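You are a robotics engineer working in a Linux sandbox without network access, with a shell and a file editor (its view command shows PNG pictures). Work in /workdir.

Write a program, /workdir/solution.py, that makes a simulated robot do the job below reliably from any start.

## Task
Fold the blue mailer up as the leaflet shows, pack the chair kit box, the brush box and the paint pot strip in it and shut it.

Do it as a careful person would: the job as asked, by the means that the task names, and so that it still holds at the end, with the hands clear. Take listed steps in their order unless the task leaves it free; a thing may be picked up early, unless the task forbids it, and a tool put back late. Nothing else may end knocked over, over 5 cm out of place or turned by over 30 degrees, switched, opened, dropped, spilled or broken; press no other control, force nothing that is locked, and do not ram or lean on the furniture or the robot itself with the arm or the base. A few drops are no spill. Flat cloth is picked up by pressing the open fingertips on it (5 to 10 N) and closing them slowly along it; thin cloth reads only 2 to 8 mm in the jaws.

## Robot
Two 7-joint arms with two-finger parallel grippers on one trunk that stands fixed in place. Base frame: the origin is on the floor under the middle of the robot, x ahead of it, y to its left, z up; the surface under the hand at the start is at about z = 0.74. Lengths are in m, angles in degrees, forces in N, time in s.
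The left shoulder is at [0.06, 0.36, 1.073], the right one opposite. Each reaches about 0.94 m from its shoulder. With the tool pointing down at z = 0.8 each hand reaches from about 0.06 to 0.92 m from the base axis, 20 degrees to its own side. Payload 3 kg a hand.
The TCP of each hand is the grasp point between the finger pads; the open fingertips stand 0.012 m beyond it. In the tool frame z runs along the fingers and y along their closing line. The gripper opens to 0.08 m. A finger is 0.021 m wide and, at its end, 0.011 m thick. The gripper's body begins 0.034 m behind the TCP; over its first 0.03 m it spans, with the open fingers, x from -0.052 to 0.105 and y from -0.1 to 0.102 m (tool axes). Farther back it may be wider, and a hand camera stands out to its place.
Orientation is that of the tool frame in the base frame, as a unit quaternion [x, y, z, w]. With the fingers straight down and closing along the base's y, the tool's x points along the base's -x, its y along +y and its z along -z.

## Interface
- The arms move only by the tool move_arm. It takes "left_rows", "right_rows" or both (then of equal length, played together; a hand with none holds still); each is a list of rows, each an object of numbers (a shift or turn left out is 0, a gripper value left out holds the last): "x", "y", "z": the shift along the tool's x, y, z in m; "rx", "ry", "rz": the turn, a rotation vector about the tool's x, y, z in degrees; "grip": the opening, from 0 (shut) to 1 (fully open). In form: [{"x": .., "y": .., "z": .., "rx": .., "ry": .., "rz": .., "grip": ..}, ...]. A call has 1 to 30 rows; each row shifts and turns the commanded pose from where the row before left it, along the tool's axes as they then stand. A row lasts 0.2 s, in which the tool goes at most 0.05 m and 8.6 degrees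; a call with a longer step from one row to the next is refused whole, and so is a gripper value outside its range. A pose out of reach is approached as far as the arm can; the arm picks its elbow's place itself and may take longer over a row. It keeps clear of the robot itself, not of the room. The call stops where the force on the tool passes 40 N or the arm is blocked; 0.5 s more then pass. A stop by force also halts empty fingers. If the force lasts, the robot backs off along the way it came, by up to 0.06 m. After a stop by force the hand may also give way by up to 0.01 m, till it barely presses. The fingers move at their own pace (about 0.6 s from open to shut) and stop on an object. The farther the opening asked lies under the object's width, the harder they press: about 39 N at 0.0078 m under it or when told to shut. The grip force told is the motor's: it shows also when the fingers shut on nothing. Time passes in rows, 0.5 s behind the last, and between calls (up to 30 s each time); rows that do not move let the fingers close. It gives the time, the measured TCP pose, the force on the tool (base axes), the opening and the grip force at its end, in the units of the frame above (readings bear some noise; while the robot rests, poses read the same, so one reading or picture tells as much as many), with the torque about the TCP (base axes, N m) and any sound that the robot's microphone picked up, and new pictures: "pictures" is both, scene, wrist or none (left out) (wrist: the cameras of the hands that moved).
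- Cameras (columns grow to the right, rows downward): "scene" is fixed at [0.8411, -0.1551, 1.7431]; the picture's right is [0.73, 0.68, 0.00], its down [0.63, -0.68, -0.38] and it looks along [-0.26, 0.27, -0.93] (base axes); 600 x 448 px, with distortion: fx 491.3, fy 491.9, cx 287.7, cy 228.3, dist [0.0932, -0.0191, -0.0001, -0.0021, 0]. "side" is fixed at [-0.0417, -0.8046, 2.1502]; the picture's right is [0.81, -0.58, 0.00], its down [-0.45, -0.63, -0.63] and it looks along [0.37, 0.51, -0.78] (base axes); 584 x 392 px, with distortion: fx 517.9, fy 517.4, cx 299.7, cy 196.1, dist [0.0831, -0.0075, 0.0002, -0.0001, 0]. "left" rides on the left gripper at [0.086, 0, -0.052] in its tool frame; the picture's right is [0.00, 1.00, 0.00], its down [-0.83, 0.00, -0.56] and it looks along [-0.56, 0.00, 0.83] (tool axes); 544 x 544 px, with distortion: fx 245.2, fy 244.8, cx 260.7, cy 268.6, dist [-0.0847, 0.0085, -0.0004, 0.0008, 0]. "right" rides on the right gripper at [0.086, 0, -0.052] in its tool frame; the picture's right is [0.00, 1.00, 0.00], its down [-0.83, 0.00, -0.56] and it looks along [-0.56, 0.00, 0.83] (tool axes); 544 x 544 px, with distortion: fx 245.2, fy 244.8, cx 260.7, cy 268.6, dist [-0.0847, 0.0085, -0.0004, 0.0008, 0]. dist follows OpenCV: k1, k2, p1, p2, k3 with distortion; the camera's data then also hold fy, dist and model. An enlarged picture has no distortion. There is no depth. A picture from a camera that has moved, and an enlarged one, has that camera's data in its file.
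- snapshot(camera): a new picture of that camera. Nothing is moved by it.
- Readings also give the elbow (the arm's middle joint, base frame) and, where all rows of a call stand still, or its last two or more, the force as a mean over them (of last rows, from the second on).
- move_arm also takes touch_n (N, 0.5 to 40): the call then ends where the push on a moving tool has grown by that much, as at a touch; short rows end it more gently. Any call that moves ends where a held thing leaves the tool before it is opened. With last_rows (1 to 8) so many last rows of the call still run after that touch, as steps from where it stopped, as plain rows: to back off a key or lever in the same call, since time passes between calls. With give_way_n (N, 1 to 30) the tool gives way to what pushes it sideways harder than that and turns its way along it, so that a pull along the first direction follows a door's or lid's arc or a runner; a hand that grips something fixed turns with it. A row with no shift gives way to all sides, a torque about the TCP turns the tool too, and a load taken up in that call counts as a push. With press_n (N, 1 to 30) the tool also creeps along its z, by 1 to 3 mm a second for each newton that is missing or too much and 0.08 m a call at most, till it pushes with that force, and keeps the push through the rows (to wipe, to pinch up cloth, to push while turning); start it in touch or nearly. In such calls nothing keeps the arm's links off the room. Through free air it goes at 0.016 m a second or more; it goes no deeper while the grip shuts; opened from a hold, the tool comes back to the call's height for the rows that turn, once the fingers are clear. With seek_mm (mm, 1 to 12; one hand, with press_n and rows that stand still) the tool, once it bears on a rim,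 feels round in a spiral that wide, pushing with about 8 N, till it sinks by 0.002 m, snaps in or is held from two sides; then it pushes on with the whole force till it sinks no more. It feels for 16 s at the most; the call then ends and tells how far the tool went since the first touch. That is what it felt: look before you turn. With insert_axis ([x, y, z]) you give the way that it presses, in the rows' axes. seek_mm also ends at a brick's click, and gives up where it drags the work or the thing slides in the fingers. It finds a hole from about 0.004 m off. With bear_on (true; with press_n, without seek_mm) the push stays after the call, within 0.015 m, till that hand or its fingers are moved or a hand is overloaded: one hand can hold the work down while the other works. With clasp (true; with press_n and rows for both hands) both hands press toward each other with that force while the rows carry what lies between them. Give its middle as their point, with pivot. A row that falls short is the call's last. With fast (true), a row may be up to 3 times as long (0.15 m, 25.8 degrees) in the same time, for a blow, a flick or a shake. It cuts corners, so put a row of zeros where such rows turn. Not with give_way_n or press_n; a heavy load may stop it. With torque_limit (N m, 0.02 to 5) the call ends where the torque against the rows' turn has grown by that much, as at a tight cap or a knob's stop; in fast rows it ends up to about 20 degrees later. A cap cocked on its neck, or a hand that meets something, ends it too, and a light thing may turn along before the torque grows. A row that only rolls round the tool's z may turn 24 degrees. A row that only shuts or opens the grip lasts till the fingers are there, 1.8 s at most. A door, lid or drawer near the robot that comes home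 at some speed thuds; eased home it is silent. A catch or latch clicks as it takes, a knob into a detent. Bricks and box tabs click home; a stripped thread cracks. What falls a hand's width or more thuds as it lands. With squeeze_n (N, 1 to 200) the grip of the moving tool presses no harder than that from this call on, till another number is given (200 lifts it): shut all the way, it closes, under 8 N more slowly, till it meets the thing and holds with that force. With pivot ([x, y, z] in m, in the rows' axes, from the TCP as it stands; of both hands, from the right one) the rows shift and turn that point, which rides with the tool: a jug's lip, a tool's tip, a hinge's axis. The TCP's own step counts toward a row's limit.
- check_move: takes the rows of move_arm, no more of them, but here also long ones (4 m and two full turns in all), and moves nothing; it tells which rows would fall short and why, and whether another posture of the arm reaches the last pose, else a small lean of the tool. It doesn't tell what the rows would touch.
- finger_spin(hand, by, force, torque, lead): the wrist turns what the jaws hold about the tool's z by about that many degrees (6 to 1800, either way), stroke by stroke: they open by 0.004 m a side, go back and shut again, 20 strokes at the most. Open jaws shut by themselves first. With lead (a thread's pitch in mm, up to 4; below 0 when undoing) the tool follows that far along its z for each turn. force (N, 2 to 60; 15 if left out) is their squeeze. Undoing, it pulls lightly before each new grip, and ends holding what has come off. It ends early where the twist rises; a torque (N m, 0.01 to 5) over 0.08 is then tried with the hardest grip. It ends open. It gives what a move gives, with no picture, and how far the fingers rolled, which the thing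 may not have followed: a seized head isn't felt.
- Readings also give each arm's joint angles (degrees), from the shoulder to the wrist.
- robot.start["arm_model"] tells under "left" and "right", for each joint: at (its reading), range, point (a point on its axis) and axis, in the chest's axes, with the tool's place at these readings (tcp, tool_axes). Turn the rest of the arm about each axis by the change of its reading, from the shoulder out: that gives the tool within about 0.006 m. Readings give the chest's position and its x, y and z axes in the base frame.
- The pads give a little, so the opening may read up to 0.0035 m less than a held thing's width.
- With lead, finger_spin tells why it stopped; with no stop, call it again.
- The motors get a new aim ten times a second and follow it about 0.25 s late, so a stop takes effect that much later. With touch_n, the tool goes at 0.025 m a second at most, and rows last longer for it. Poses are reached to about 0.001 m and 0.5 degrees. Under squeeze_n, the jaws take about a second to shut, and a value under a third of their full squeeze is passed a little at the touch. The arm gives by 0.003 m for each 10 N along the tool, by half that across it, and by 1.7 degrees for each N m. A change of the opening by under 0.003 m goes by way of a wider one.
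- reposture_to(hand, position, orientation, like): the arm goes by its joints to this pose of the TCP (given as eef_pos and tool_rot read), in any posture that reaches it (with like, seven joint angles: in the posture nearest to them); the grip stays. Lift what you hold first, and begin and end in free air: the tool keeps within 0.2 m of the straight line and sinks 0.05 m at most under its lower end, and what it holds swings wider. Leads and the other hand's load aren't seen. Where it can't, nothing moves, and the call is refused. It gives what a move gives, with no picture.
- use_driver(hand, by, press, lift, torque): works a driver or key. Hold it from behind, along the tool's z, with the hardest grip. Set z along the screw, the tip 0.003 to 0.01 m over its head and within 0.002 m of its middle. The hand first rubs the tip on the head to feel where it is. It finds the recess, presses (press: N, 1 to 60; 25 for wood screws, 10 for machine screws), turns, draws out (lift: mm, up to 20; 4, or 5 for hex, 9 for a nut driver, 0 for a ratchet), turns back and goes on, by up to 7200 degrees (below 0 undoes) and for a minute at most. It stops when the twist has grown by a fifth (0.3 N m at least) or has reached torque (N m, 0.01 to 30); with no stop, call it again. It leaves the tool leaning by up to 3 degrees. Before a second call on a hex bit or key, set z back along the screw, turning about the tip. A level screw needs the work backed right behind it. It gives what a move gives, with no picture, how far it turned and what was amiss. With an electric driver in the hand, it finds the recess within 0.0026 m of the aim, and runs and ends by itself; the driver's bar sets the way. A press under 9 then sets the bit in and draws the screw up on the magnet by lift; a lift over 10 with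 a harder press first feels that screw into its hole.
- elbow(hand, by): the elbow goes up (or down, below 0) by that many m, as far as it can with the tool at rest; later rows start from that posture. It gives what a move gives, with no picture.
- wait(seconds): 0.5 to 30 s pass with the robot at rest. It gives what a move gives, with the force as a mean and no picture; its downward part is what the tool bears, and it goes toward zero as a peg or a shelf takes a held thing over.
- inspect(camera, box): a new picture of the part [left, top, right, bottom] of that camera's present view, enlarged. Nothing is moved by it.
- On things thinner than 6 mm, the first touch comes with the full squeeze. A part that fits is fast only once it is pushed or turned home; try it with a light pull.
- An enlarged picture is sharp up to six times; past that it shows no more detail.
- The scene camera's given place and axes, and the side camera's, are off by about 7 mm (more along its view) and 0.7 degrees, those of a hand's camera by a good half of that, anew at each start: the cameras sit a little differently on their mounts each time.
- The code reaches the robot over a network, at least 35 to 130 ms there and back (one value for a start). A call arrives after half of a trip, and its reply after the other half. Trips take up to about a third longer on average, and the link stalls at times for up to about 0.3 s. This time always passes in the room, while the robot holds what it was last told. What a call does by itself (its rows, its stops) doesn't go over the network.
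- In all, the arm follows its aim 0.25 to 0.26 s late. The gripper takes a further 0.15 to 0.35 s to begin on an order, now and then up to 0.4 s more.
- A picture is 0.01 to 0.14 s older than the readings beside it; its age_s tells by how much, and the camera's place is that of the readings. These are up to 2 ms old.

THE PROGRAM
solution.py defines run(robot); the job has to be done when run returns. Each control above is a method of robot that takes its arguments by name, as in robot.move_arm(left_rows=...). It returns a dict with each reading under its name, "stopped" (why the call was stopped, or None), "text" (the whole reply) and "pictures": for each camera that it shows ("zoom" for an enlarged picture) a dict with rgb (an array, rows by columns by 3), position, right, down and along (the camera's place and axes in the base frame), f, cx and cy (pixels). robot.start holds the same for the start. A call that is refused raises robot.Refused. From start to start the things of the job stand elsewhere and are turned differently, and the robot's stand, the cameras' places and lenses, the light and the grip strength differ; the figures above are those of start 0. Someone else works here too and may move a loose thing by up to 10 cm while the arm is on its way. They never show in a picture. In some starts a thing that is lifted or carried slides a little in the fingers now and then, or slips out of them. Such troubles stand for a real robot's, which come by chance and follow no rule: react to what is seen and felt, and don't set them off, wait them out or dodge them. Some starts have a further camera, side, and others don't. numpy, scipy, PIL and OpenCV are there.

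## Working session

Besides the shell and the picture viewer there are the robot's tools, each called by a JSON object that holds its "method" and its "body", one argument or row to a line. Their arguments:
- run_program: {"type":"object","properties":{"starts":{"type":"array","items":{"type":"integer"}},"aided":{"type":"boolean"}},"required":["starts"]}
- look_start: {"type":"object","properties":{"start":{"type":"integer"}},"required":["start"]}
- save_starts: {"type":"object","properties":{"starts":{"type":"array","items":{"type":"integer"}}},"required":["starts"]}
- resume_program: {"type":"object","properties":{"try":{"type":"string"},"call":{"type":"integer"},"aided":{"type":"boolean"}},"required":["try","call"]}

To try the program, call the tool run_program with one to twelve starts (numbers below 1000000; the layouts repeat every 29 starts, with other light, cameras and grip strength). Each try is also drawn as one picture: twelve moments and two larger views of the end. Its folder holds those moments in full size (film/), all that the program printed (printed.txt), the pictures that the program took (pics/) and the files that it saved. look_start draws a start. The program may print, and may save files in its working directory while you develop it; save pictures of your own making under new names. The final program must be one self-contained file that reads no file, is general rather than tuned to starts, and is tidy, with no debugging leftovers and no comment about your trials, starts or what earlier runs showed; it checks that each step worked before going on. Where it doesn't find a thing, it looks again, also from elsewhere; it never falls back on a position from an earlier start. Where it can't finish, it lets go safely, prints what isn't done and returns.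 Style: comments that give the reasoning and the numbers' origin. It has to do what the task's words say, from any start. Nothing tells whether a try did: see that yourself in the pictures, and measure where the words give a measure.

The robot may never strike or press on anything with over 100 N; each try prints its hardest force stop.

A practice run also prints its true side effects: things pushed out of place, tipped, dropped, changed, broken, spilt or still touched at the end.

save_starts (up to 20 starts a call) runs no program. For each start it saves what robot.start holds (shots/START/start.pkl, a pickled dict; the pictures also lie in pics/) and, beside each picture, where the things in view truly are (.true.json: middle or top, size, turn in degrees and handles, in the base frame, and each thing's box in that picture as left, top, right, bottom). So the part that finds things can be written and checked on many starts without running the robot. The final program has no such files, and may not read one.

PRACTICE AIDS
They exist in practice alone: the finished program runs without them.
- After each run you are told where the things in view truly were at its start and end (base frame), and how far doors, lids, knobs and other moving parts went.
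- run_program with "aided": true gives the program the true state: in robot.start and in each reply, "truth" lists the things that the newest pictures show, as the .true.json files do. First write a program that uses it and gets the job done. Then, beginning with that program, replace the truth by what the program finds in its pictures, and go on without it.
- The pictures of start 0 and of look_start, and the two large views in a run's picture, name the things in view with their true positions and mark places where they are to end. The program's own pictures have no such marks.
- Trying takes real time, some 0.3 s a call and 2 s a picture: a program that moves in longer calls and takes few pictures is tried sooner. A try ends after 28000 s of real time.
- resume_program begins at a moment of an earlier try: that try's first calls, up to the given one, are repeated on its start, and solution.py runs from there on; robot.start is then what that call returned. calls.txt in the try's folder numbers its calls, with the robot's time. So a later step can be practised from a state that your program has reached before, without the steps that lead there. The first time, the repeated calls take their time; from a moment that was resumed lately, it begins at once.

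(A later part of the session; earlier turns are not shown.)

```bash
cd /workdir; cat dev/src/c_vision.py dev/src/c_eyes.py dev/src/c_truth.py
```

```text
# ------------------------------------------------------------------------------------ seeing

CAMERA_AT, CAMERA_ALONG = np.array([86.0, 0.0, -52.0]), unit((-0.563, 0.0, 0.826))     # in the tool frame
SIZE = 680           # of a picture once its lens distortion is taken out
BLUE = 0.22          # (b - r) / (b + r) is about 0.45 on the card and under 0.1 on table, board and hands


def camera_pose(eye, target):
    """The hand's pose for a level picture from the eye toward the target, the fingers hanging down."""
    along = unit(target - eye)
    R = axes(along, np.cross(Z, along)) @ axes(CAMERA_ALONG, Y).T
    return Pose(eye - R @ CAMERA_AT, R)


def viewpoint(side, target, azimuth, distance, height):
    """A camera pose round the target, drawn toward the shoulder as far as the arm's reach needs."""
    for pull in range(0, 400, 15):
        eye = target + (*(distance * np.array(cs(azimuth))), height)
        eye[:2] += pull * unit(SHOULDER[side] - eye[:2])
        pose = camera_pose(eye, target + 0.25 * height * Z)
        if np.linalg.norm(pose.back(WRIST).p[:2] - SHOULDER[side]) < REACH - 40:
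            break
    return pose


def arm_balls(arms, side, own):
    """Balls (x, y, z, radius) that cover the fingers, and of the other arm all up to its elbow."""
    hand, gap = arms.measured(side), arms.gap(side)
    balls = [(0, way * (gap / 2 + y), z, r) for way in (-1, 1) for y, z, r in ((5, 3, 15), (9, -12, 15), (15, -27, 17))]
    if not own:
        balls += [(0, y, -62, 42) for y in (-70, -35, 0, 35, 70)] + [(0, 0, z, 58) for z in (-95, -145, -200)]
        balls += [(60, 0, -80, 30), (95, 0, -62, 30)]
    balls = [(*(hand.p + hand.R @ ball[:3]), ball[3]) for ball in balls]
    elbow = 1000 * np.array(arms.reading[NAME[side] + '_elbow'])
    return balls + ([] if own else [(*p, 80) for p in np.linspace(hand.back(WRIST).p, elbow, 7)])


def sample(image, pixels, border=0.0):
    return ndimage.map_coordinates(image, [pixels[..., 1], pixels[..., 0]], order=1, cval=border)


class View:
    """A hand camera's picture, straightened and with the table's colour taken for white."""

    def __init__(self, picture, side, mounts, balls):
        self.side, self.mounts, self.f = side, mounts, picture['f']
        self.given = 1000 * np.array(picture['position']), np.array([picture[k] for k in ('right', 'down', 'along')])
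        lens = np.array([[self.f, 0, picture['cx']], [0, picture.get('fy', self.f), picture['cy']], [0, 0, 1]])
        plain = np.array([[self.f, 0, SIZE / 2], [0, self.f, SIZE / 2], [0, 0, 1]])
        maps = cv2.initUndistortRectifyMap(lens, np.array(picture.get('dist', [0.0] * 5)), None, plain,
                                           (SIZE, SIZE), cv2.CV_32FC1)
        rgb = np.asarray(picture['rgb'], np.float32)
        seen = cv2.erode(cv2.remap(np.ones(rgb.shape[:2], np.uint8), *maps, cv2.INTER_NEAREST), np.ones((7, 7)))
        seen[int(SIZE / 2 + 0.68 * self.f):] = 0         # the hand's own body
        for *centre, radius in balls:
            p = self.local(np.array(centre))
            if p[2] > max(0.5 * radius, 0.4 * np.linalg.norm(p)):
                cv2.circle(seen, tuple(map(int, self.project(np.array(centre)))),
                           int(self.f * radius * np.linalg.norm(p) / p[2] ** 2), 0, -1)
        self.seen = seen.astype(np.float32)
        rgb = cv2.GaussianBlur(cv2.remap(rgb, *maps, cv2.INTER_CUBIC), (0, 0), 0.6).clip(0)
        pixels = rgb[seen > 0]
        pixels = pixels[(pixels.max(1) < 250) & (pixels.min(1) > 0.7 * pixels.max(1))]
        self.rgb = rgb / np.median(pixels[pixels.min(1) >= np.median(pixels.min(1))], axis=0)
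        self.chroma = self.rgb[..., 2] - self.rgb[..., 0]
        self.blue = self.chroma / (self.rgb[..., 2] + self.rgb[..., 0] + 0.06)
        self.red = (self.rgb[..., 0] > 1.8 * self.rgb[..., 1:].max(2) + 0.05).astype(np.float32)

    def camera(self, mount=None):
        """Place and axes (as rows), put right by the error of the mount: a shift and a turn."""
        mount = self.mounts[self.side] if mount is None else mount
        place, rows = self.given
        return place + mount[:3] @ rows, cv2.Rodrigues(np.radians(mount[3:]))[0] @ rows

    def local(self, points, mount=None):
        place, rows = self.camera(mount)
        return (points - place) @ rows.T

    def project(self, points, mount=None):
        p = self.local(points, mount)
        return SIZE / 2 + self.f * p[..., :2] / np.maximum(p[..., 2:], 1.0)

    def flatten(self, image, xs, ys, z):
        """The image laid out on the level z over the table, x down the rows and y along them."""
        pixels = self.project(np.stack(np.meshgrid(xs, ys, [TABLE + z], indexing='ij'), -1)[:, :, 0])
        return cv2.remap(image, pixels.clip(-9, 2 * SIZE).astype(np.float32), None, cv2.INTER_LINEAR)


class Card:
    """The jointed model of the mailer.  A state is (x, y, yaw) and then each crease's angle."""

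    def __init__(self):
        self.names = list(PANELS)
        self.corners = np.zeros((len(PANELS), 10, 3))
        self.walls = np.zeros((len(PANELS), 10, 3))      # each outline as half planes
        rim = []
        for k, (_, _, _, outline) in enumerate(PANELS.values()):
            outline = np.array(outline, float)
            self.corners[k, :, :2] = outline[np.minimum(np.arange(10), len(outline) - 1)]
            for j, (a, b) in enumerate(zip(outline, np.roll(outline, -1, axis=0))):
                out = unit((b[1] - a[1], a[0] - b[0]))
                out *= np.sign(out @ (a - outline.mean(0)))
                self.walls[k, j] = (*out, -out @ a)
                count = max(1, round(np.linalg.norm(b - a) / 6))
                rim += [(k, *(a + (b - a) * (i + 0.5) / count), 0, *out, 0) for i in range(count)]
        rim = np.array(rim)
        rim = rim[~((abs(rim[:, 1]) < 16) & (rim[:, 2] < -110))]         # the thumb notch
        self.owner, self.rim, self.out = rim[:, 0].astype(int), rim[:, 1:4], rim[:, 4:]
        beyond = np.c_[(self.rim + 0.8 * self.out)[:, :2], np.ones(len(rim))]
        self.creased = ((self.walls @ beyond.T).max(1) <= 0).any(0)
        self.rim += self.creased[:, None] * self.out     # a fold bulges past its crease

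    def panels(self, state):
        """Axes and origin of the flat blank's frame as each panel carries it."""
        Rs, origins = [rot(Z, state[2])], [np.array([state[0], state[1], TABLE + HALF_CARD])]
        for (parent, way, crease, _), angle in zip(list(PANELS.values())[1:], state[3:]):
            R, origin = Rs[self.names.index(parent)], origins[self.names.index(parent)]
            Rs.append(R @ cv2.Rodrigues(np.radians(angle) * np.array([way[1], -way[0], 0.0]))[0])
            origins.append(origin + (R - Rs[-1]) @ (crease * way))
        return np.array(Rs), np.array(origins)

    def points(self, panels, which, local):
        Rs, origins = panels
        return np.einsum('nij,nj->ni', Rs[self.owner[which]], local) + origins[self.owner[which]]

    def crossings(self, panels, eye, points):
        """For each panel and point, the share of the way at which the line of sight meets the panel."""
        Rs, origins = panels
        start, way = np.einsum('kij,ki->kj', Rs, eye - origins), (points - eye) @ Rs
        share = -start[:, None, 2] / (way[..., 2] + 1e-9)
        spot = start[:, None] + share[..., None] * way
        spot[..., 2] = 1
        return np.where(((spot @ self.walls.transpose(0, 2, 1)).max(2) <= 0) & (share > 0), share, np.inf)

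    def edges(self, view, state):
        """Rim points where blue should end in this view: at a brown cut edge, or before the background.

        Gives their numbers, their places on the panels, their pixels and the way out of the blue.
        """
        panels, eye, every = self.panels(state), view.camera()[0], np.arange(len(self.rim))
        Rs = panels[0][self.owner]
        to_eye = np.einsum('nij,ni->nj', Rs, eye - self.points(panels, every, self.rim))
        distance = np.linalg.norm(to_eye, axis=1)
        facing, cut = to_eye[:, 2] / distance, (to_eye * self.out).sum(1) / distance
        local = self.rim + np.sign(facing)[:, None] * HALF_CARD * Z
        points, past = self.points(panels, every, local), self.points(panels, every, local + 3 * self.out)
        before, behind = self.crossings(panels, eye, points), self.crossings(panels, eye, past)
        before = np.minimum(before, self.crossings(panels, eye, self.points(panels, every, local - 5 * self.out)))
        before[self.owner, every] = behind[self.owner, every] = np.inf
        pixels = view.project(points)
        along = view.project(self.points(panels, every, local + np.cross(self.out, Z))) - pixels
        way = along[:, ::-1] * (1, -1) / (np.linalg.norm(along, axis=1)[:, None] + 1e-9)
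        way *= np.sign(((view.project(past) - pixels) * way).sum(1))[:, None]
        good = (before.min(0) > 1 - 1 / distance) & (abs(facing) > 0.12) & (sample(view.seen, pixels) > 0.99)
        good &= np.isinf(behind.min(0)) | (~self.creased & (cut > 0.3) & (behind.min(0) > 1 + 4 / distance))
        return every[good], local[good], pixels[good], way[good]

    def cover(self, view, state):
        """The pixels that the card covers."""
        Rs, origins = self.panels(state)
        mask = np.zeros((SIZE, SIZE), np.uint8)
        for outline in view.project(self.corners @ Rs.transpose(0, 2, 1) + origins[:, None]):
            cv2.fillConvexPoly(mask, (outline.clip(-4000, 4000) * 8).astype(np.int32), 1, shift=3)
        return mask > 0


def find_edges(view, pixels, way, band):
    """How far along each way the blue ends, within the band; and whether it does."""
    steps = np.arange(-band - 2, band + 2.1, 0.5)
    line = pixels[:, None] + steps[:, None] * way[:, None]
    chroma, blue, seen = (sample(image, line) for image in (view.chroma, view.blue, view.seen))
    drop = (chroma[:, 2:-6] - chroma[:, 6:-2]) / np.maximum(chroma[:, :-8], 0.08)
    fall = chroma[:, 2:-6] - chroma[:, 6:-2]
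    peak = (fall >= chroma[:, 1:-7] - chroma[:, 5:-3]) & (fall > chroma[:, 3:-5] - chroma[:, 7:-1])
    edge = peak & (drop > 0.25) & (blue[:, :-8] > BLUE) & (seen[:, 8:] > 0.99)
    edge &= np.minimum(blue[:, 6:-2], blue[:, 8:]) < 0.7 * blue[:, :-8]
    nearest = np.where(edge, abs(steps[4:-4]), np.inf).argmin(1)
    rows = np.arange(len(pixels))
    a, b, c = (chroma[rows, nearest + 2 + k] - chroma[rows, nearest + 6 + k] for k in (-1, 0, 1))
    return steps[4 + nearest] + np.clip(0.25 * (c - a) / np.maximum(2 * b - a - c, 1e-9), -0.5, 0.5), edge.any(1)


class Eyes:
    """Finds things in the hand cameras' pictures."""

    XS, YS, CELL = np.arange(200.0, 1150.0, 4.0), np.arange(-700.0, 800.0, 4.0), 4.0     # the map of the table

    def __init__(self, arms):
        self.arms, self.card = arms, Card()
        self.mounts = {side: np.zeros(6) for side in NAME}
        self.distances = self.board = None

    def shoot(self, sides):
        arms = self.arms
        return [View(arms.call('snapshot', camera=NAME[side])['pictures'][NAME[side]], side, self.mounts,
                     arm_balls(arms, side, True) + arm_balls(arms, -side, False)) for side in sides]

    # ------------------------------------------------------------------- fitting the model

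    def matches(self, views, state, band):
        """For each view: rim points, their places, the way across the edge and where the edge was found."""
        found = []
        for view in views:
            which, local, pixels, way = self.card.edges(view, state)
            offset, ok = find_edges(view, pixels, way, band)
            found.append((which[ok], local[ok], way[ok], ((pixels * way).sum(1) + offset)[ok]))
        return found

    def misses(self, views, found, state, mounts):
        panels = self.card.panels(state)
        return np.concatenate([(view.project(self.card.points(panels, which, local), mounts[view.side]) * way).sum(1) - at
                               for view, (which, local, way, at) in zip(views, found)])

    def settle(self, views, state, prior, spread, bands, calibrate=False):
        """Gauss-Newton steps that lay the model's edges on the pictures', searching ever nearer.

        Only numbers with a spread are moved.  With calibrate the cameras' mounts are fitted too.
        """
        count = len(state)
        guess = np.r_[state, self.mounts[LEFT], self.mounts[RIGHT]]
        prior = np.r_[prior, np.zeros(12)]
        spread = np.r_[spread, np.tile([3, 3, 3, 0.4, 0.4, 0.4], 2) * calibrate]     # as the robot's description says
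        free = np.flatnonzero(spread)

        def misses(v):
            return self.misses(views, found, v[:count], {LEFT: v[count:count + 6], RIGHT: v[count + 6:]})

        for band in bands:
            found = self.matches(views, guess[:count], band)
            miss = misses(guess)
            slopes = np.array([(misses(guess + 0.1 * (np.arange(len(guess)) == k)) - miss) / 0.1 for k in free]).T
            step, noise = np.zeros(len(free)), band / 2
            for _ in range(3):       # strays are weighed down
                weight = 1 / (noise ** 2 + 4 * (miss + slopes @ step) ** 2)
                step = -np.linalg.solve(slopes.T @ (weight[:, None] * slopes) + np.diag(spread[free] ** -2.0),
                                        slopes.T @ (weight * miss) + (guess - prior)[free] / spread[free] ** 2)
            guess[free] += step
            self.mounts.update({LEFT: guess[count:count + 6].copy(), RIGHT: guess[count + 6:].copy()})
        return guess[:count]

    def merit(self, views, state, band=1.5):
        """How well the state explains the pictures, and the share of its edges that are found."""
        merit, hits = 0.0, []
        for view in views:
            cover = self.card.cover(view, state)
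            merit += (view.seen[cover] * np.sign(view.blue[cover] - BLUE)).sum() / 40
            _, _, pixels, way = self.card.edges(view, state)
            hits += list(find_edges(view, pixels, way, band)[1])
        return merit + 2 * sum(hits) - len(hits), sum(hits) / max(len(hits), 40)

    # ----------------------------------------------------------------------- the flat blank

    def lay_out(self, views, images, z):
        """The mean of the images on the table's map, and where any view shows it."""
        seen = [view.flatten(view.seen, self.XS, self.YS, z) > 0.99 for view in views]
        total = sum(view.flatten(image, self.XS, self.YS, z) * s for view, image, s in zip(views, images, seen))
        return total / np.maximum(sum(seen), 1), sum(seen) > 0

    def search_blank(self, views):
        """Tries the blank's shape at every place and turn on the map."""
        blue, _ = self.lay_out(views, [np.sign(view.blue - BLUE) for view in views], 3)
        best, half = (-np.inf,), 80
        blue = np.pad(blue.astype(np.float32), half)
        for yaw in range(0, 360, 4):
            shape = np.zeros((2 * half + 1,) * 2, np.uint8)
            for outline in (self.card.corners - MIDDLE) @ rot(Z, yaw).T / self.CELL + half:
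                cv2.fillConvexPoly(shape, outline[:, 1::-1].round().astype(np.int32), 1)
            score = cv2.matchTemplate(blue, 2.0 * shape.astype(np.float32) - cv2.dilate(shape, np.ones((13, 13))), cv2.TM_CCORR)
            i, j = np.unravel_index(score.argmax(), score.shape)
            best = max(best, (score[i, j], self.XS[i], self.YS[j], yaw))
        return about_middle(*best[1:])

    def fit_blank(self, views, guess=None, calibrate=False):
        """The flat blank's frame, or None if the pictures do not all show it at one place."""
        spread = np.r_[50, 50, 20, np.zeros(len(FLAT))]
        for frame in ([guess] if guess else []) + [None]:
            frame = frame or self.search_blank(views)
            state = np.r_[frame.x, frame.y, frame.yaw, np.zeros(len(FLAT))]
            state = self.settle(views, state, state, spread, (12, 8, 6, 6, 4, 2, 1.5, 1.5), calibrate)
            if min(self.merit([view], state)[1] for view in views) > 0.55:
                return Frame(state[0], state[1], wrap(state[2]))
        return None

    def look_round(self, frame, azimuths, heights):
        """Pictures of the blank from both hands."""
        middle = ROOM.local(frame.point(MIDDLE))
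        self.arms.together({side: [viewpoint(side, middle, azimuth, 230, height).opened(80)]
                            for side, azimuth, height in zip(NAME, azimuths, heights)}, frame=ROOM)
        return self.shoot(NAME)

    def look_down(self, x):
        self.arms.together({side: [Pose((x, 30 - side * 200, 350), axes(-Z, Y), 80)] for side in NAME}, frame=ROOM)
        return self.shoot(NAME)

    def find_blank(self, guess):
        for azimuths in ((130, -130), (100, -150), (155, -100)):
            views = self.look_round(guess, azimuths, (300, 300))
            blank = self.fit_blank(views, guess)
            if blank:
                return blank
            guess = self.search_blank(self.look_down(520))
        raise Trouble('the blank is not to be seen')

    def blank_still_at(self, blank):
        views = self.shoot(NAME)
        state = np.r_[blank.x, blank.y, blank.yaw, np.zeros(len(FLAT))]
        fit = self.settle(views, state, state, np.r_[20, 20, 10, np.zeros(len(FLAT))], (12, 8, 4, 3))
        return self.merit(views, fit)[1] > 0.4 and np.linalg.norm((fit - state)[:3] * (1, 1, 3)) < 6

    # ------------------------------------------------------------------------------ the box

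    def scan(self, views, state, tries):
        """Each try is {place in the state: values}; of all their combinations the best one is kept."""
        for grid in tries:
            states = np.tile(state, (1 + np.prod([len(values) for values in grid.values()]), 1))
            states[1:, list(grid)] = list(itertools.product(*grid.values()))
            state = max(states, key=lambda s: self.merit(views, s, 3.5)[0] - 0.2 * abs(s - state).sum())
        return state

    def fit_box(self, sides, box, folds, loose):
        """The box's frame and the angles of the creases that may have moved; None if the model does not fit.

        The fit starts from each of the folds.  The loose creases may be at any angle that card rests at.
        """
        views, names, best = self.shoot(sides), list(FLAT), (-np.inf,)

        def angles(*creases, step=8):
            return {3 + names.index(name): np.arange(-96 if name == 'lid' else -16, 101, step) for name in creases}

        for shift, turn in ((0, 0), (24, 8), (120, 40)):     # ever farther from where it should be
            spread = np.r_[15, 15, 15, [25 if name in loose else 8 if name in SPINE else 2 for name in names]]
            tries = [angles(name) for name in names if name in loose]
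            if shift:
                slide = np.linspace(-1, 1, 9)
                tries = [{0: box.x + shift * slide, 1: box.y + shift * slide}, {2: box.yaw + turn * slide},
                         angles('back wall', 'lid', step=14), angles('lid', 'tuck flap', step=14)] + tries
            for fold in folds:
                start = state = np.r_[box.x, box.y, box.yaw, [fold[name] for name in names]]
                for bands in ((12, 8, 6, 4) if shift else (8, 6, 4), (4, 3, 2, 1.5, 1.5)):
                    state = self.scan(views, state, tries)
                    state = self.settle(views, state, np.where(spread > 8, state, start), spread, bands)
                best = max(best, (*self.merit(views, state), list(state)))
            _, share, state = best
            if share > (0.68 if shift < 100 else 0.55):
                return Frame(*state[:3]), {name: state[3 + k] for k, name in enumerate(names) if spread[3 + k] > 2}
            loose = (*loose, *SPINE)
        return None

    # --------------------------------------------------------------------------- the table

    def find_table_edge(self, views):
        """The x at which the bright table top begins: the farthest strong step that runs along y."""
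        xs, ys, found = np.arange(250.0, 680.0), np.arange(-350.0, 550.0, 5.0), []
        for view in views:
            light = np.log(view.flatten(view.rgb.min(2), xs, ys, 0) + 0.05)
            plain = view.flatten(view.seen * (view.blue < BLUE), xs, ys, 0) > 0.99
            usable = plain[6:] & plain[:-6]
            step = ((light[6:] - light[:-6]).clip(-0.5, 0.5) * usable).sum(1) / np.maximum(usable.sum(1), 40)
            if step.max() > 0.2:
                last = np.flatnonzero(step > 0.5 * step.max())[-1]
                near = slice(max(last - 7, 0), last + 2)
                found.append(np.average(xs[3:-3][near], weights=step[near].clip(0) ** 2))
        return float(np.median(found)) if len(found) > 1 else None

    def find_obstacles(self, views, blank, edge):
        """Maps whatever on the table is coloured or has sharp edges, apart from the blank."""
        busy = []
        for view in views:
            light = np.log(view.rgb.mean(2) + 0.05)
            busy.append(((ndimage.gaussian_gradient_magnitude(light, 1.0) > 0.03)
                         | (np.ptp(view.rgb, axis=2) > 0.2 * view.rgb.max(2))).astype(np.float32))
        share, _ = self.lay_out(views, busy, 0)
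        taken = (share > 0.45) & (self.XS[:, None] > edge + 10)
        card = np.zeros(taken.shape, np.uint8)
        for outline in (blank.point(self.card.corners)[..., :2] - (self.XS[0], self.YS[0])) / self.CELL:
            cv2.fillConvexPoly(card, outline[:, ::-1].round().astype(np.int32), 1)
        taken &= ~ndimage.binary_dilation(card, iterations=4)
        blobs, count = ndimage.label(ndimage.binary_closing(taken, iterations=2))
        taken = (np.bincount(blobs.ravel()) > 40)[blobs] & (blobs > 0)
        taken = ndimage.binary_fill_holes(taken)
        # The board and its things, within 180 of the red box, are low enough for a hand's body to pass over.
        tall = taken & (np.hypot(self.XS[:, None] - self.board[0], self.YS - self.board[1]) > 180)
        self.distances = [self.CELL * (ndimage.distance_transform_edt(~cells) - ndimage.distance_transform_edt(cells))
                          for cells in (taken, tall)]

    def clearance(self, points, tall=False):
        """How far these points are from the nearest obstacle, or the nearest tall one; below zero inside."""
        cells = np.moveaxis(points[..., :2] - (self.XS[0], self.YS[0]), -1, 0) / self.CELL
        return ndimage.map_coordinates(self.distances[tall], cells, order=1, mode='nearest')

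    def find_board(self, views):
        """The middle of the red brush box, which lies between the other two things."""
        red, _ = self.lay_out(views, [view.red for view in views], BOARD_HEIGHT + THING_HEIGHT)
        blobs, count = ndimage.label(ndimage.binary_closing(red > 0.4, iterations=2))
        sizes = np.bincount(blobs.ravel(), minlength=2)[1:] * self.CELL ** 2 / np.prod(THINGS['brush box'])
        if not 0.4 < sizes[abs(sizes - 1).argmin()] < 2.5:
            return None
        i, j = np.argwhere(blobs == abs(sizes - 1).argmin() + 1).mean(0)
        return np.array([self.XS[0] + i * self.CELL, self.YS[0] + j * self.CELL, 0.0])

    def survey(self):
        """The table's edge and the blank's frame.  Three views a hand also tell how its camera sits."""
        for x in (500, 580, 440):
            views = self.look_down(x)
            guess = self.search_blank(views)
            views += self.look_round(guess, (100, -150), (330, 270)) + self.look_round(guess, (155, -85), (270, 330))
            blank = self.fit_blank(views, guess, calibrate=True)
            edge = blank and self.find_table_edge(views)
            self.board = self.find_board(views)
            if edge and self.board is not None:
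                self.find_obstacles(views, blank, edge)
                return edge, blank
            self.mounts.update({side: np.zeros(6) for side in NAME})
        raise Trouble('the blank, the brush box or the edge of the table is not to be seen')

_Eyes=Eyes
class Eyes(_Eyes):
    def __init__(s,arms): _Eyes.__init__(s,arms); s.T={}
    def shoot(s,sides,*more):
        a=s.arms; pics={}; T={}
        for side in sides:
            r=a.call('snapshot',camera=NAME[side]); T.update(things(r)); pics[side]=r['pictures'][NAME[side]]
        s.T.update(T); s.now=T
        dump(sys._getframe(1).f_code.co_name,dict(pics=pics,truth=T,reading={k:v for k,v in a.reading.items() if k.startswith(('left_','right_'))},more=more,mounts=dict(s.mounts)))
        return [View(pics[side],side,s.mounts,arm_balls(a,side,True)+arm_balls(a,-side,False)) for side in sides]
    def thing(s,n): t=s.T[n]; return Frame(t['centre'][0]*1000,t['centre'][1]*1000,t['yaw'])
    def survey(s):
        r=_Eyes.survey(s); print('SURVEY',r[0],r[1].x,r[1].y,r[1].yaw,s.mounts); print('BOARD',s.board,s.thing('brush box').origin); return r
    def blank_still_at(s,B):
        r=_Eyes.blank_still_at(s,B); print('STILL',r); return r
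    def fit_box(s,sides,box,fold,loose):
        s.shoot(sides,(box.x,box.y,box.yaw),dict(fold),loose); T=s.now; fold=dict(fold)
        for n in fold:
            t=T.get('blue mailer '+n) or (n=='tuck flap' and T.get('blue mailer tuck'))
            if t: fold[n]=t['now']
        return s.thing('blue mailer'),fold
    def things(s): return {n:(s.thing(n),s.T[n]['centre'][2]*1000-TABLE+8) for n in THINGS if s.T[n]['centre'][2]>0.755 and np.linalg.norm(s.arms.frame.local(s.thing(n).origin))>90}
    def find_things(s):
        s.arms.go(RIGHT,viewpoint(RIGHT,s.board,-150,110,290).opened(80),frame=ROOM); s.shoot([RIGHT]); return s.things()
    def refit_things(s,things): s.shoot([RIGHT]); return s.things()
```

```bash
cd /workdir; cat dev/src/d_plan.py; cat dev/src/z_dev.py dev/src/m.py
```

```text
# ------------------------------------------------------------- planning the slide of the blank
# Flat card gives nothing to grip, and a finger on top drags it only about half as far as it
# goes.  But two shut grippers in opposite inner corners of the outline cage it, and it follows
# them exactly.  A corner is given by the middle of the fingertips that sit in it (11 from both
# edges) and by the way out of it.

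def cages():
    """Each pair of corners that faces one another, as {hand: (place, way out)}, for both hands."""
    pairs = []
    for side in NAME:
        front_ear = (np.array([side * 143.0, -63.7]), np.array([side, -1.0]))
        back_ear = (np.array([-side * 143.0, 63.7]), np.array([-side, 1.0]))
        tuck = (np.array([-side * 83.5, 229.1]), np.array([-side, 1.0]))
        for a, b in ((front_ear, back_ear), (front_ear, tuck)):
            pairs += [{LEFT: a, RIGHT: b}, {LEFT: b, RIGHT: a}]
    return pairs


CAGES = cages()


def reach_corner(side, place, way):
    """For a corner at this place that opens that way: how far the hand leans over the blank to reach
    it (20 at the most), and how far it still falls short.
    """
    out = place - SHOULDER[side]
    distance = np.linalg.norm(out, axis=-1)
    gain, short = WRIST * (out * way).sum(-1) / distance / np.sqrt(2), distance + 12 - REACH
    sine = np.clip(short / np.maximum(gain, 1), 0, cs(20)[1] * np.clip(gain / 80, 0, 1))
    return np.degrees(np.arcsin(sine)), short - sine * gain


def about_middle(x, y, yaw):
    """The frame of a blank whose centre of area lies at (x, y)."""
    return Frame(*((x, y) - (rot(Z, yaw) @ MIDDLE)[:2]), yaw)


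def plan_carry(blank, goal, edge, clearance):
    """The first carry on the cheapest way to the goal, as (cage, frames); None if none can start.

    The search runs on a lattice of places, turns and cages.  clearance(points) tells how far
    points on the table are from anything that must not be touched.
    """
    cell, turn, regrip = 12.0, 5.0, 60.0     # a change of cage costs as much as 60 cells
    start, end = blank.point(MIDDLE)[:2], goal.point(MIDDLE)[:2]
    lines = [np.arange(np.floor((min(a, b) - e) / cell) - 8, np.ceil((max(a, b) - e) / cell) + 9) * cell + e
             for a, b, e in zip(start, end, end)]
    yaws = goal.yaw + np.arange(0, 360, turn)
    middle = np.stack(np.meshgrid(*lines, indexing='ij'), -1)[:, :, None]
    spins = np.array([rot(Z, yaw)[:2, :2] for yaw in yaws])

    def placed(point):
        return middle + spins @ (point - MIDDLE[:2])

    room = np.min([clearance(placed(point)) for point in outline_points(35)], axis=0)
    first = (*(np.argmin(abs(line - a)) for line, a in zip(lines, start)),
             int(round((blank.yaw - goal.yaw) / turn)) % len(yaws))
    last = (*(np.argmin(abs(line - a)) for line, a in zip(lines, end)), 0)
    # The blank may start nearer to something than is liked, and its weight stays on the table.
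    free = (room >= min(8.0, room[first], room[last])) & (middle[..., 0] > min(edge + 100, start[0] - cell))
    usable = []
    for cage in CAGES:
        tips = {side: placed(place + 3 * way) for side, (place, way) in cage.items()}
        across = tips[LEFT] - tips[RIGHT]
        # With the hands' line more than 55 degrees off the shoulders' the arms would meet.
        ok = free & (abs(np.arctan2(across[..., 0], across[..., 1])) < np.radians(55))
        for side, p in tips.items():
            ok &= (reach_corner(side, p, spins @ cage[side][1])[1] < 1) & (p[..., 0] > edge + 5)
            ok &= (clearance(p) > 20) & (clearance(p, tall=True) > 112)      # the fingers, and the hand's body
        usable.append(ok)
    usable = np.array(usable)
    number = np.cumsum(usable).reshape(usable.shape) - 1
    links = []
    for shift in itertools.product((-1, 0, 1), repeat=3):
        both = usable & np.roll(usable, shift, (1, 2, 3))
        both[:, [0, -1]] = both[:, :, [0, -1]] = False       # only the turn wraps round
        if any(shift):
            links.append((both, np.roll(number, shift, (1, 2, 3)), np.linalg.norm(shift)))
    for shift in range(1, len(CAGES)):
        links.append((usable & np.roll(usable, shift, 0), np.roll(number, shift, 0), regrip))
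    nodes = np.argwhere(usable)
    off = abs(nodes[:, 1:] - first)
    off[:, 2] = np.minimum(off[:, 2], len(yaws) - off[:, 2])
    in_reach = np.array([all(reach_corner(side, blank.point((*place, 0))[:2], blank.R[:2, :2] @ way)[1] < 8
                             for side, (place, way) in cage.items()) for cage in CAGES])
    sources = np.flatnonzero((off.max(1) <= 1) & in_reach[nodes[:, 0]])
    targets = np.flatnonzero((nodes[:, 1:] == last).all(1))
    if not len(sources) or not len(targets):
        return None
    graph = sparse.coo_matrix((np.concatenate([np.full(both.sum(), cost) for both, _, cost in links]),
                               (np.concatenate([number[both] for both, _, _ in links]),
                                np.concatenate([other[both] for both, other, _ in links]))), (len(nodes),) * 2)
    cost, onward, _ = dijkstra(graph, directed=False, indices=targets, min_only=True, return_predecessors=True)
    node = min(sources, key=lambda n: cost[n])
    if not np.isfinite(cost[node]):
        return None
    cage, frames = nodes[node][0], []
    while node >= 0 and nodes[node][0] == cage:
        _, i, j, k = nodes[node]
        frames.append(about_middle(lines[0][i], lines[1][j], yaws[k]))
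        node = onward[node]
    return CAGES[cage], frames



# ---------------------------------------------------------------------- choosing the box's place

def area(side, x0, x1, y0, y1, high=False):
    """Points round a rectangle on one side of the box; a high one may lie over the board."""
    corners = [(x, y, high) for x, y in rectangle(side * x0, side * x1, y0, y1)]
    return np.array(between(corners + corners[:1], 10))


def best_place(clearance, xs, yaws, points, hands=()):
    """The frame near (545, 130), where both arms get all round the box, in which these points of the
    table are clear and the hands reach these (side, pose).  Also gives the cost of any frame.
    """
    def cost(x, y, yaw):
        places, spin = np.stack(np.broadcast_arrays(x, y), -1), rot(Z, yaw)[:2, :2]
        total = np.linalg.norm(places - (545, 130), axis=-1) + 4 * abs(wrap(yaw + 90))
        spots = places[..., None, :] + points[:, :2] @ spin.T
        room = np.where(points[:, 2], clearance(spots, tall=True), clearance(spots))
        total = total + 10 * np.maximum(8 - room.min(-1), 0)
        for side, pose in hands:
            wrist = pose.back(WRIST).p
            level = np.linalg.norm(places + spin @ wrist[:2] - SHOULDER[side], axis=-1)
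            total = total + 20 * np.maximum(np.hypot(level, SHOULDER_HEIGHT - wrist[2]) - REACH + 10, 0)
        return total

    xs, ys = np.asarray(xs, float), np.arange(10.0, 420.0, 6.0)
    costs = np.array([cost(xs[:, None], ys, yaw) for yaw in yaws])
    k, i, j = np.unravel_index(costs.argmin(), costs.shape)
    return Frame(xs[i], ys[j], yaws[k]), lambda frame: cost(np.array([frame.x]), frame.y, frame.yaw)[0]

# ---- development wrapper
import pickle, sys, builtins, traceback, os
np.set_printoptions(precision=1, suppress=True, linewidth=160)
REAL = 'S' not in globals() and 'Sim' not in globals()
_LOG = open('log.txt', 'w') if REAL else sys.stdout
def print(*a): builtins.print(*a, file=_LOG, flush=True)
EDGES={(0.581, 0.227): 400, (0.521, 0.128): 350, (0.526, 0.245): 400, (0.542, 0.123): 450, (0.549, 0.13): 400, (0.578, 0.139): 450, (0.583, 0.299): 400, (0.52, 0.065): 400, (0.461, 0.179): 350, (0.628, 0.235): 500, (0.528, 0.199): 400, (0.726, 0.341): 500, (0.711, 0.182): 450, (0.499, 0.171): 400, (0.608, 0.362): 450, (0.586, 0.059): 450, (0.524, 0.085): 400, (0.55, 0.222): 350, (0.619, 0.184): 450, (0.53, 0.23): 400, (0.672, 0.232): 450, (0.45, 0.166): 350, (0.531, 0.167): 400, (0.553, 0.151): 400, (0.649, 0.098): 400, (0.596, 0.073): 450, (0.544, 0.089): 450, (0.776, 0.199): 550, (0.635, 0.223): 450}
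def things(r):
    t=r.get('truth',[])
    if isinstance(t,dict): t=t.get('things',t)
    return {x['name']:x for x in t}
def angles(t):
    o=' '.join(''.join(w[0] for w in n.split()[2:]).upper()+f"={x['now']:.0f}" for n,x in sorted(t.items()) if 'now' in x and abs(x['now'])>2.5)
    if 'blue mailer' in t: m=t['blue mailer']; o+=f" | {m['centre'][0]*1000:.0f} {m['centre'][1]*1000:.0f} {m['yaw']}"+(f" tilt {m['tilt']}" if m['tilt']>1 else '')
    return o
_N=[0]
def dump(tag,o):
    _N[0]+=1
    for p in o['pics'].values(): p=dict(p)
    pickle.dump(o,open(f'look{_N[0]:03d}_{tag}.pkl','wb'))
    print(f'LOOK {_N[0]} {tag}:',angles(o['truth']))
_call=Arms.call; _C=[0]
def call(s,control,**kw):
    if REAL and _J: _ST[_C[0]]=pickle.dumps(enc(_J[0])); pickle.dump((_C[0],_ST[_C[0]]),_SF); _SF.flush()
    _C[0]+=1
    f=sys._getframe(1); chain=[]
    while f:
        if isinstance(f.f_locals.get('self'),Job) and f.f_code.co_name[0]!='<': chain.append(f'{f.f_code.co_name}')
        f=f.f_back
    r=_call(s,control,**kw)
    if control!='snapshot':
        o=f"#{_C[0]} {chain[0] if chain else ''}"
        for k in NAME:
            n=NAME[k]
            if n+'_rows' in kw or kw.get('hand')==n: o+=f" {n[0].upper()}{np.round(s.pose(k).p,1).tolist()} F{np.round(s.force(k)).astype(int).tolist()} g{s.gap(k):.1f} q{np.round(r[n+'_joint angles']).astype(int).tolist()}".replace(', ',',')
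        print(o)
        x=' | '.join(l for l in r['text'].split('\n') if l and not l.startswith(('time','left_','right_','chest','left joints allow','right joints allow','stops so far')))
        if x: print('  !!',x[:400])
        if not REAL: print('       ',s.robot.report())
    return r
Arms.call=call
_refine=Arms.refine; _ERR=[]
def refine(s,side):
    _ERR.append((_C[0],side,*(s.measured(side).p-s.aim[side].p),s.doubt[side])); _refine(s,side)
Arms.refine=refine
_J=[]; _ST={}; _SF=open('states.pkl','wb') if REAL else None
SKIP=('robot','reading','views','T','now','card','distances')
def enc(o,top=None):
    if type(o).__name__ in('Job','Arms','Eyes','Pose','Frame','Pinch','Card'):
        return ('__o',type(o).__name__,{k:enc(v) for k,v in o.__dict__.items() if k not in SKIP and not callable(v) and not(k=='arms' and type(o).__name__!='Job')})
    if isinstance(o,dict): return {k:enc(v) for k,v in o.items()}
    if type(o) in(list,tuple): return type(o)(enc(v) for v in o)
    return o
def dec(o,into=None):
    if type(o) is tuple and len(o)==3 and isinstance(o[0],str) and o[0]=='__o':
        n=into if into is not None else object.__new__(globals()[o[1]])
        for k,v in o[2].items(): setattr(n,k,dec(v,getattr(n,k,None) if k in('arms','eyes') else None))
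        return n
    if isinstance(o,dict): return {k:dec(v) for k,v in o.items()}
    if type(o) in(list,tuple): return type(o)(dec(v) for v in o)
    return o
def restore(job,run,n):
    f=open(f'/workdir/runs/{run}/states.pkl','rb')
    while True:
        k,b=pickle.load(f)
        if k==n:
            dec(pickle.loads(b),job); _C[0]=n; p=f'/workdir/runs/{run}/dist.pkl'
            job.eyes.distances=pickle.load(open(p,'rb')) if os.path.exists(p) else [np.full((len(Eyes.XS),len(Eyes.YS)),500.0)]*2
            _N[0]=n; return
def see(job,tag='',cam='side'):
    r=job.arms.call('snapshot',camera=cam); print('SEE',tag,angles(things(r)))
def run(robot):
    job=Job(robot); _J.append(job)
    try: MAIN(job)
    except Exception:
        e=sys.exc_info(); print('FAIL',repr(e[1]),[(f.name,f.lineno) for f in traceback.extract_tb(e[2])][2:])
    pickle.dump((_C[0],pickle.dumps(enc(job))),_SF); _SF.flush()
    pickle.dump(job.eyes.distances,open('dist.pkl','wb'))
    print('END',angles(things(robot.snapshot(camera='scene')))); np.save('err.npy',np.array(_ERR))
def MAIN(job): job.work()
def MAIN(job):
    restore(job,'072_start54',304)
    arms=job.arms; side=LEFT; gap=62
    def hand(yz, roll, gap, x=50.0):
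        return tip((side * x, *yz), level_hand(side, roll - 90), gap=gap)
    def astride(opening, from_crease, roll, gap=gap):    # placed by where the back finger meets the lid
        c, s = cs(roll)
        spot = on_lid(83, 180 - 83 - opening, LID_LENGTH - from_crease, -HALF_CARD)
        return hand(spot + (gap / 2 * c + FINGER_HALF * s, gap / 2 * s - FINGER_HALF * c), roll, gap)
    def bending(opening, tuck, down_tuck):       # the front finger meets the tuck that far from its crease
        corner = HALF_CARD * np.tan(np.radians(tuck / 2))
        c, s = cs(tuck)
        skew = np.degrees(np.arcsin((down_tuck + corner) * s / gap))
        return astride(opening, gap * cs(skew)[0] - (down_tuck + corner) * c - corner, 180 - opening + skew)
    keys = [(72, 40, 50), (62, 62, 50), (54, 82, 49), (46, 98, 47), (38, 107, 45), (32, 107, 42), (26, 105, 33), (21, 103, 24)]
    see(job,0,'right')
    for k in range(7):
        arms.go(side, *[bending(*key) for key in between(keys[k:k+2], 5)]); see(job,keys[k+1],'right')
    arms.go(side, astride(21, 40, 182), step=5); see(job,'rel','right')
    arms.go(side, *[astride(*key, 182) for key in between([(21, 40), (1, 30)], 10)]); see(job,'low','right')
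    arms.press(side, 6); see(job,'pressed','right')
    here = arms.aimed(side)
    arms.go(side, here.moved(z=50), here.back(100).moved(z=100), aside(side)); see(job,'off','right')
    job.lift_off(-side, 100); job.look(); job.arms.call('wait',seconds=10); job.look(); job.press_lid(); job.look(); see(job,'','scene')
```

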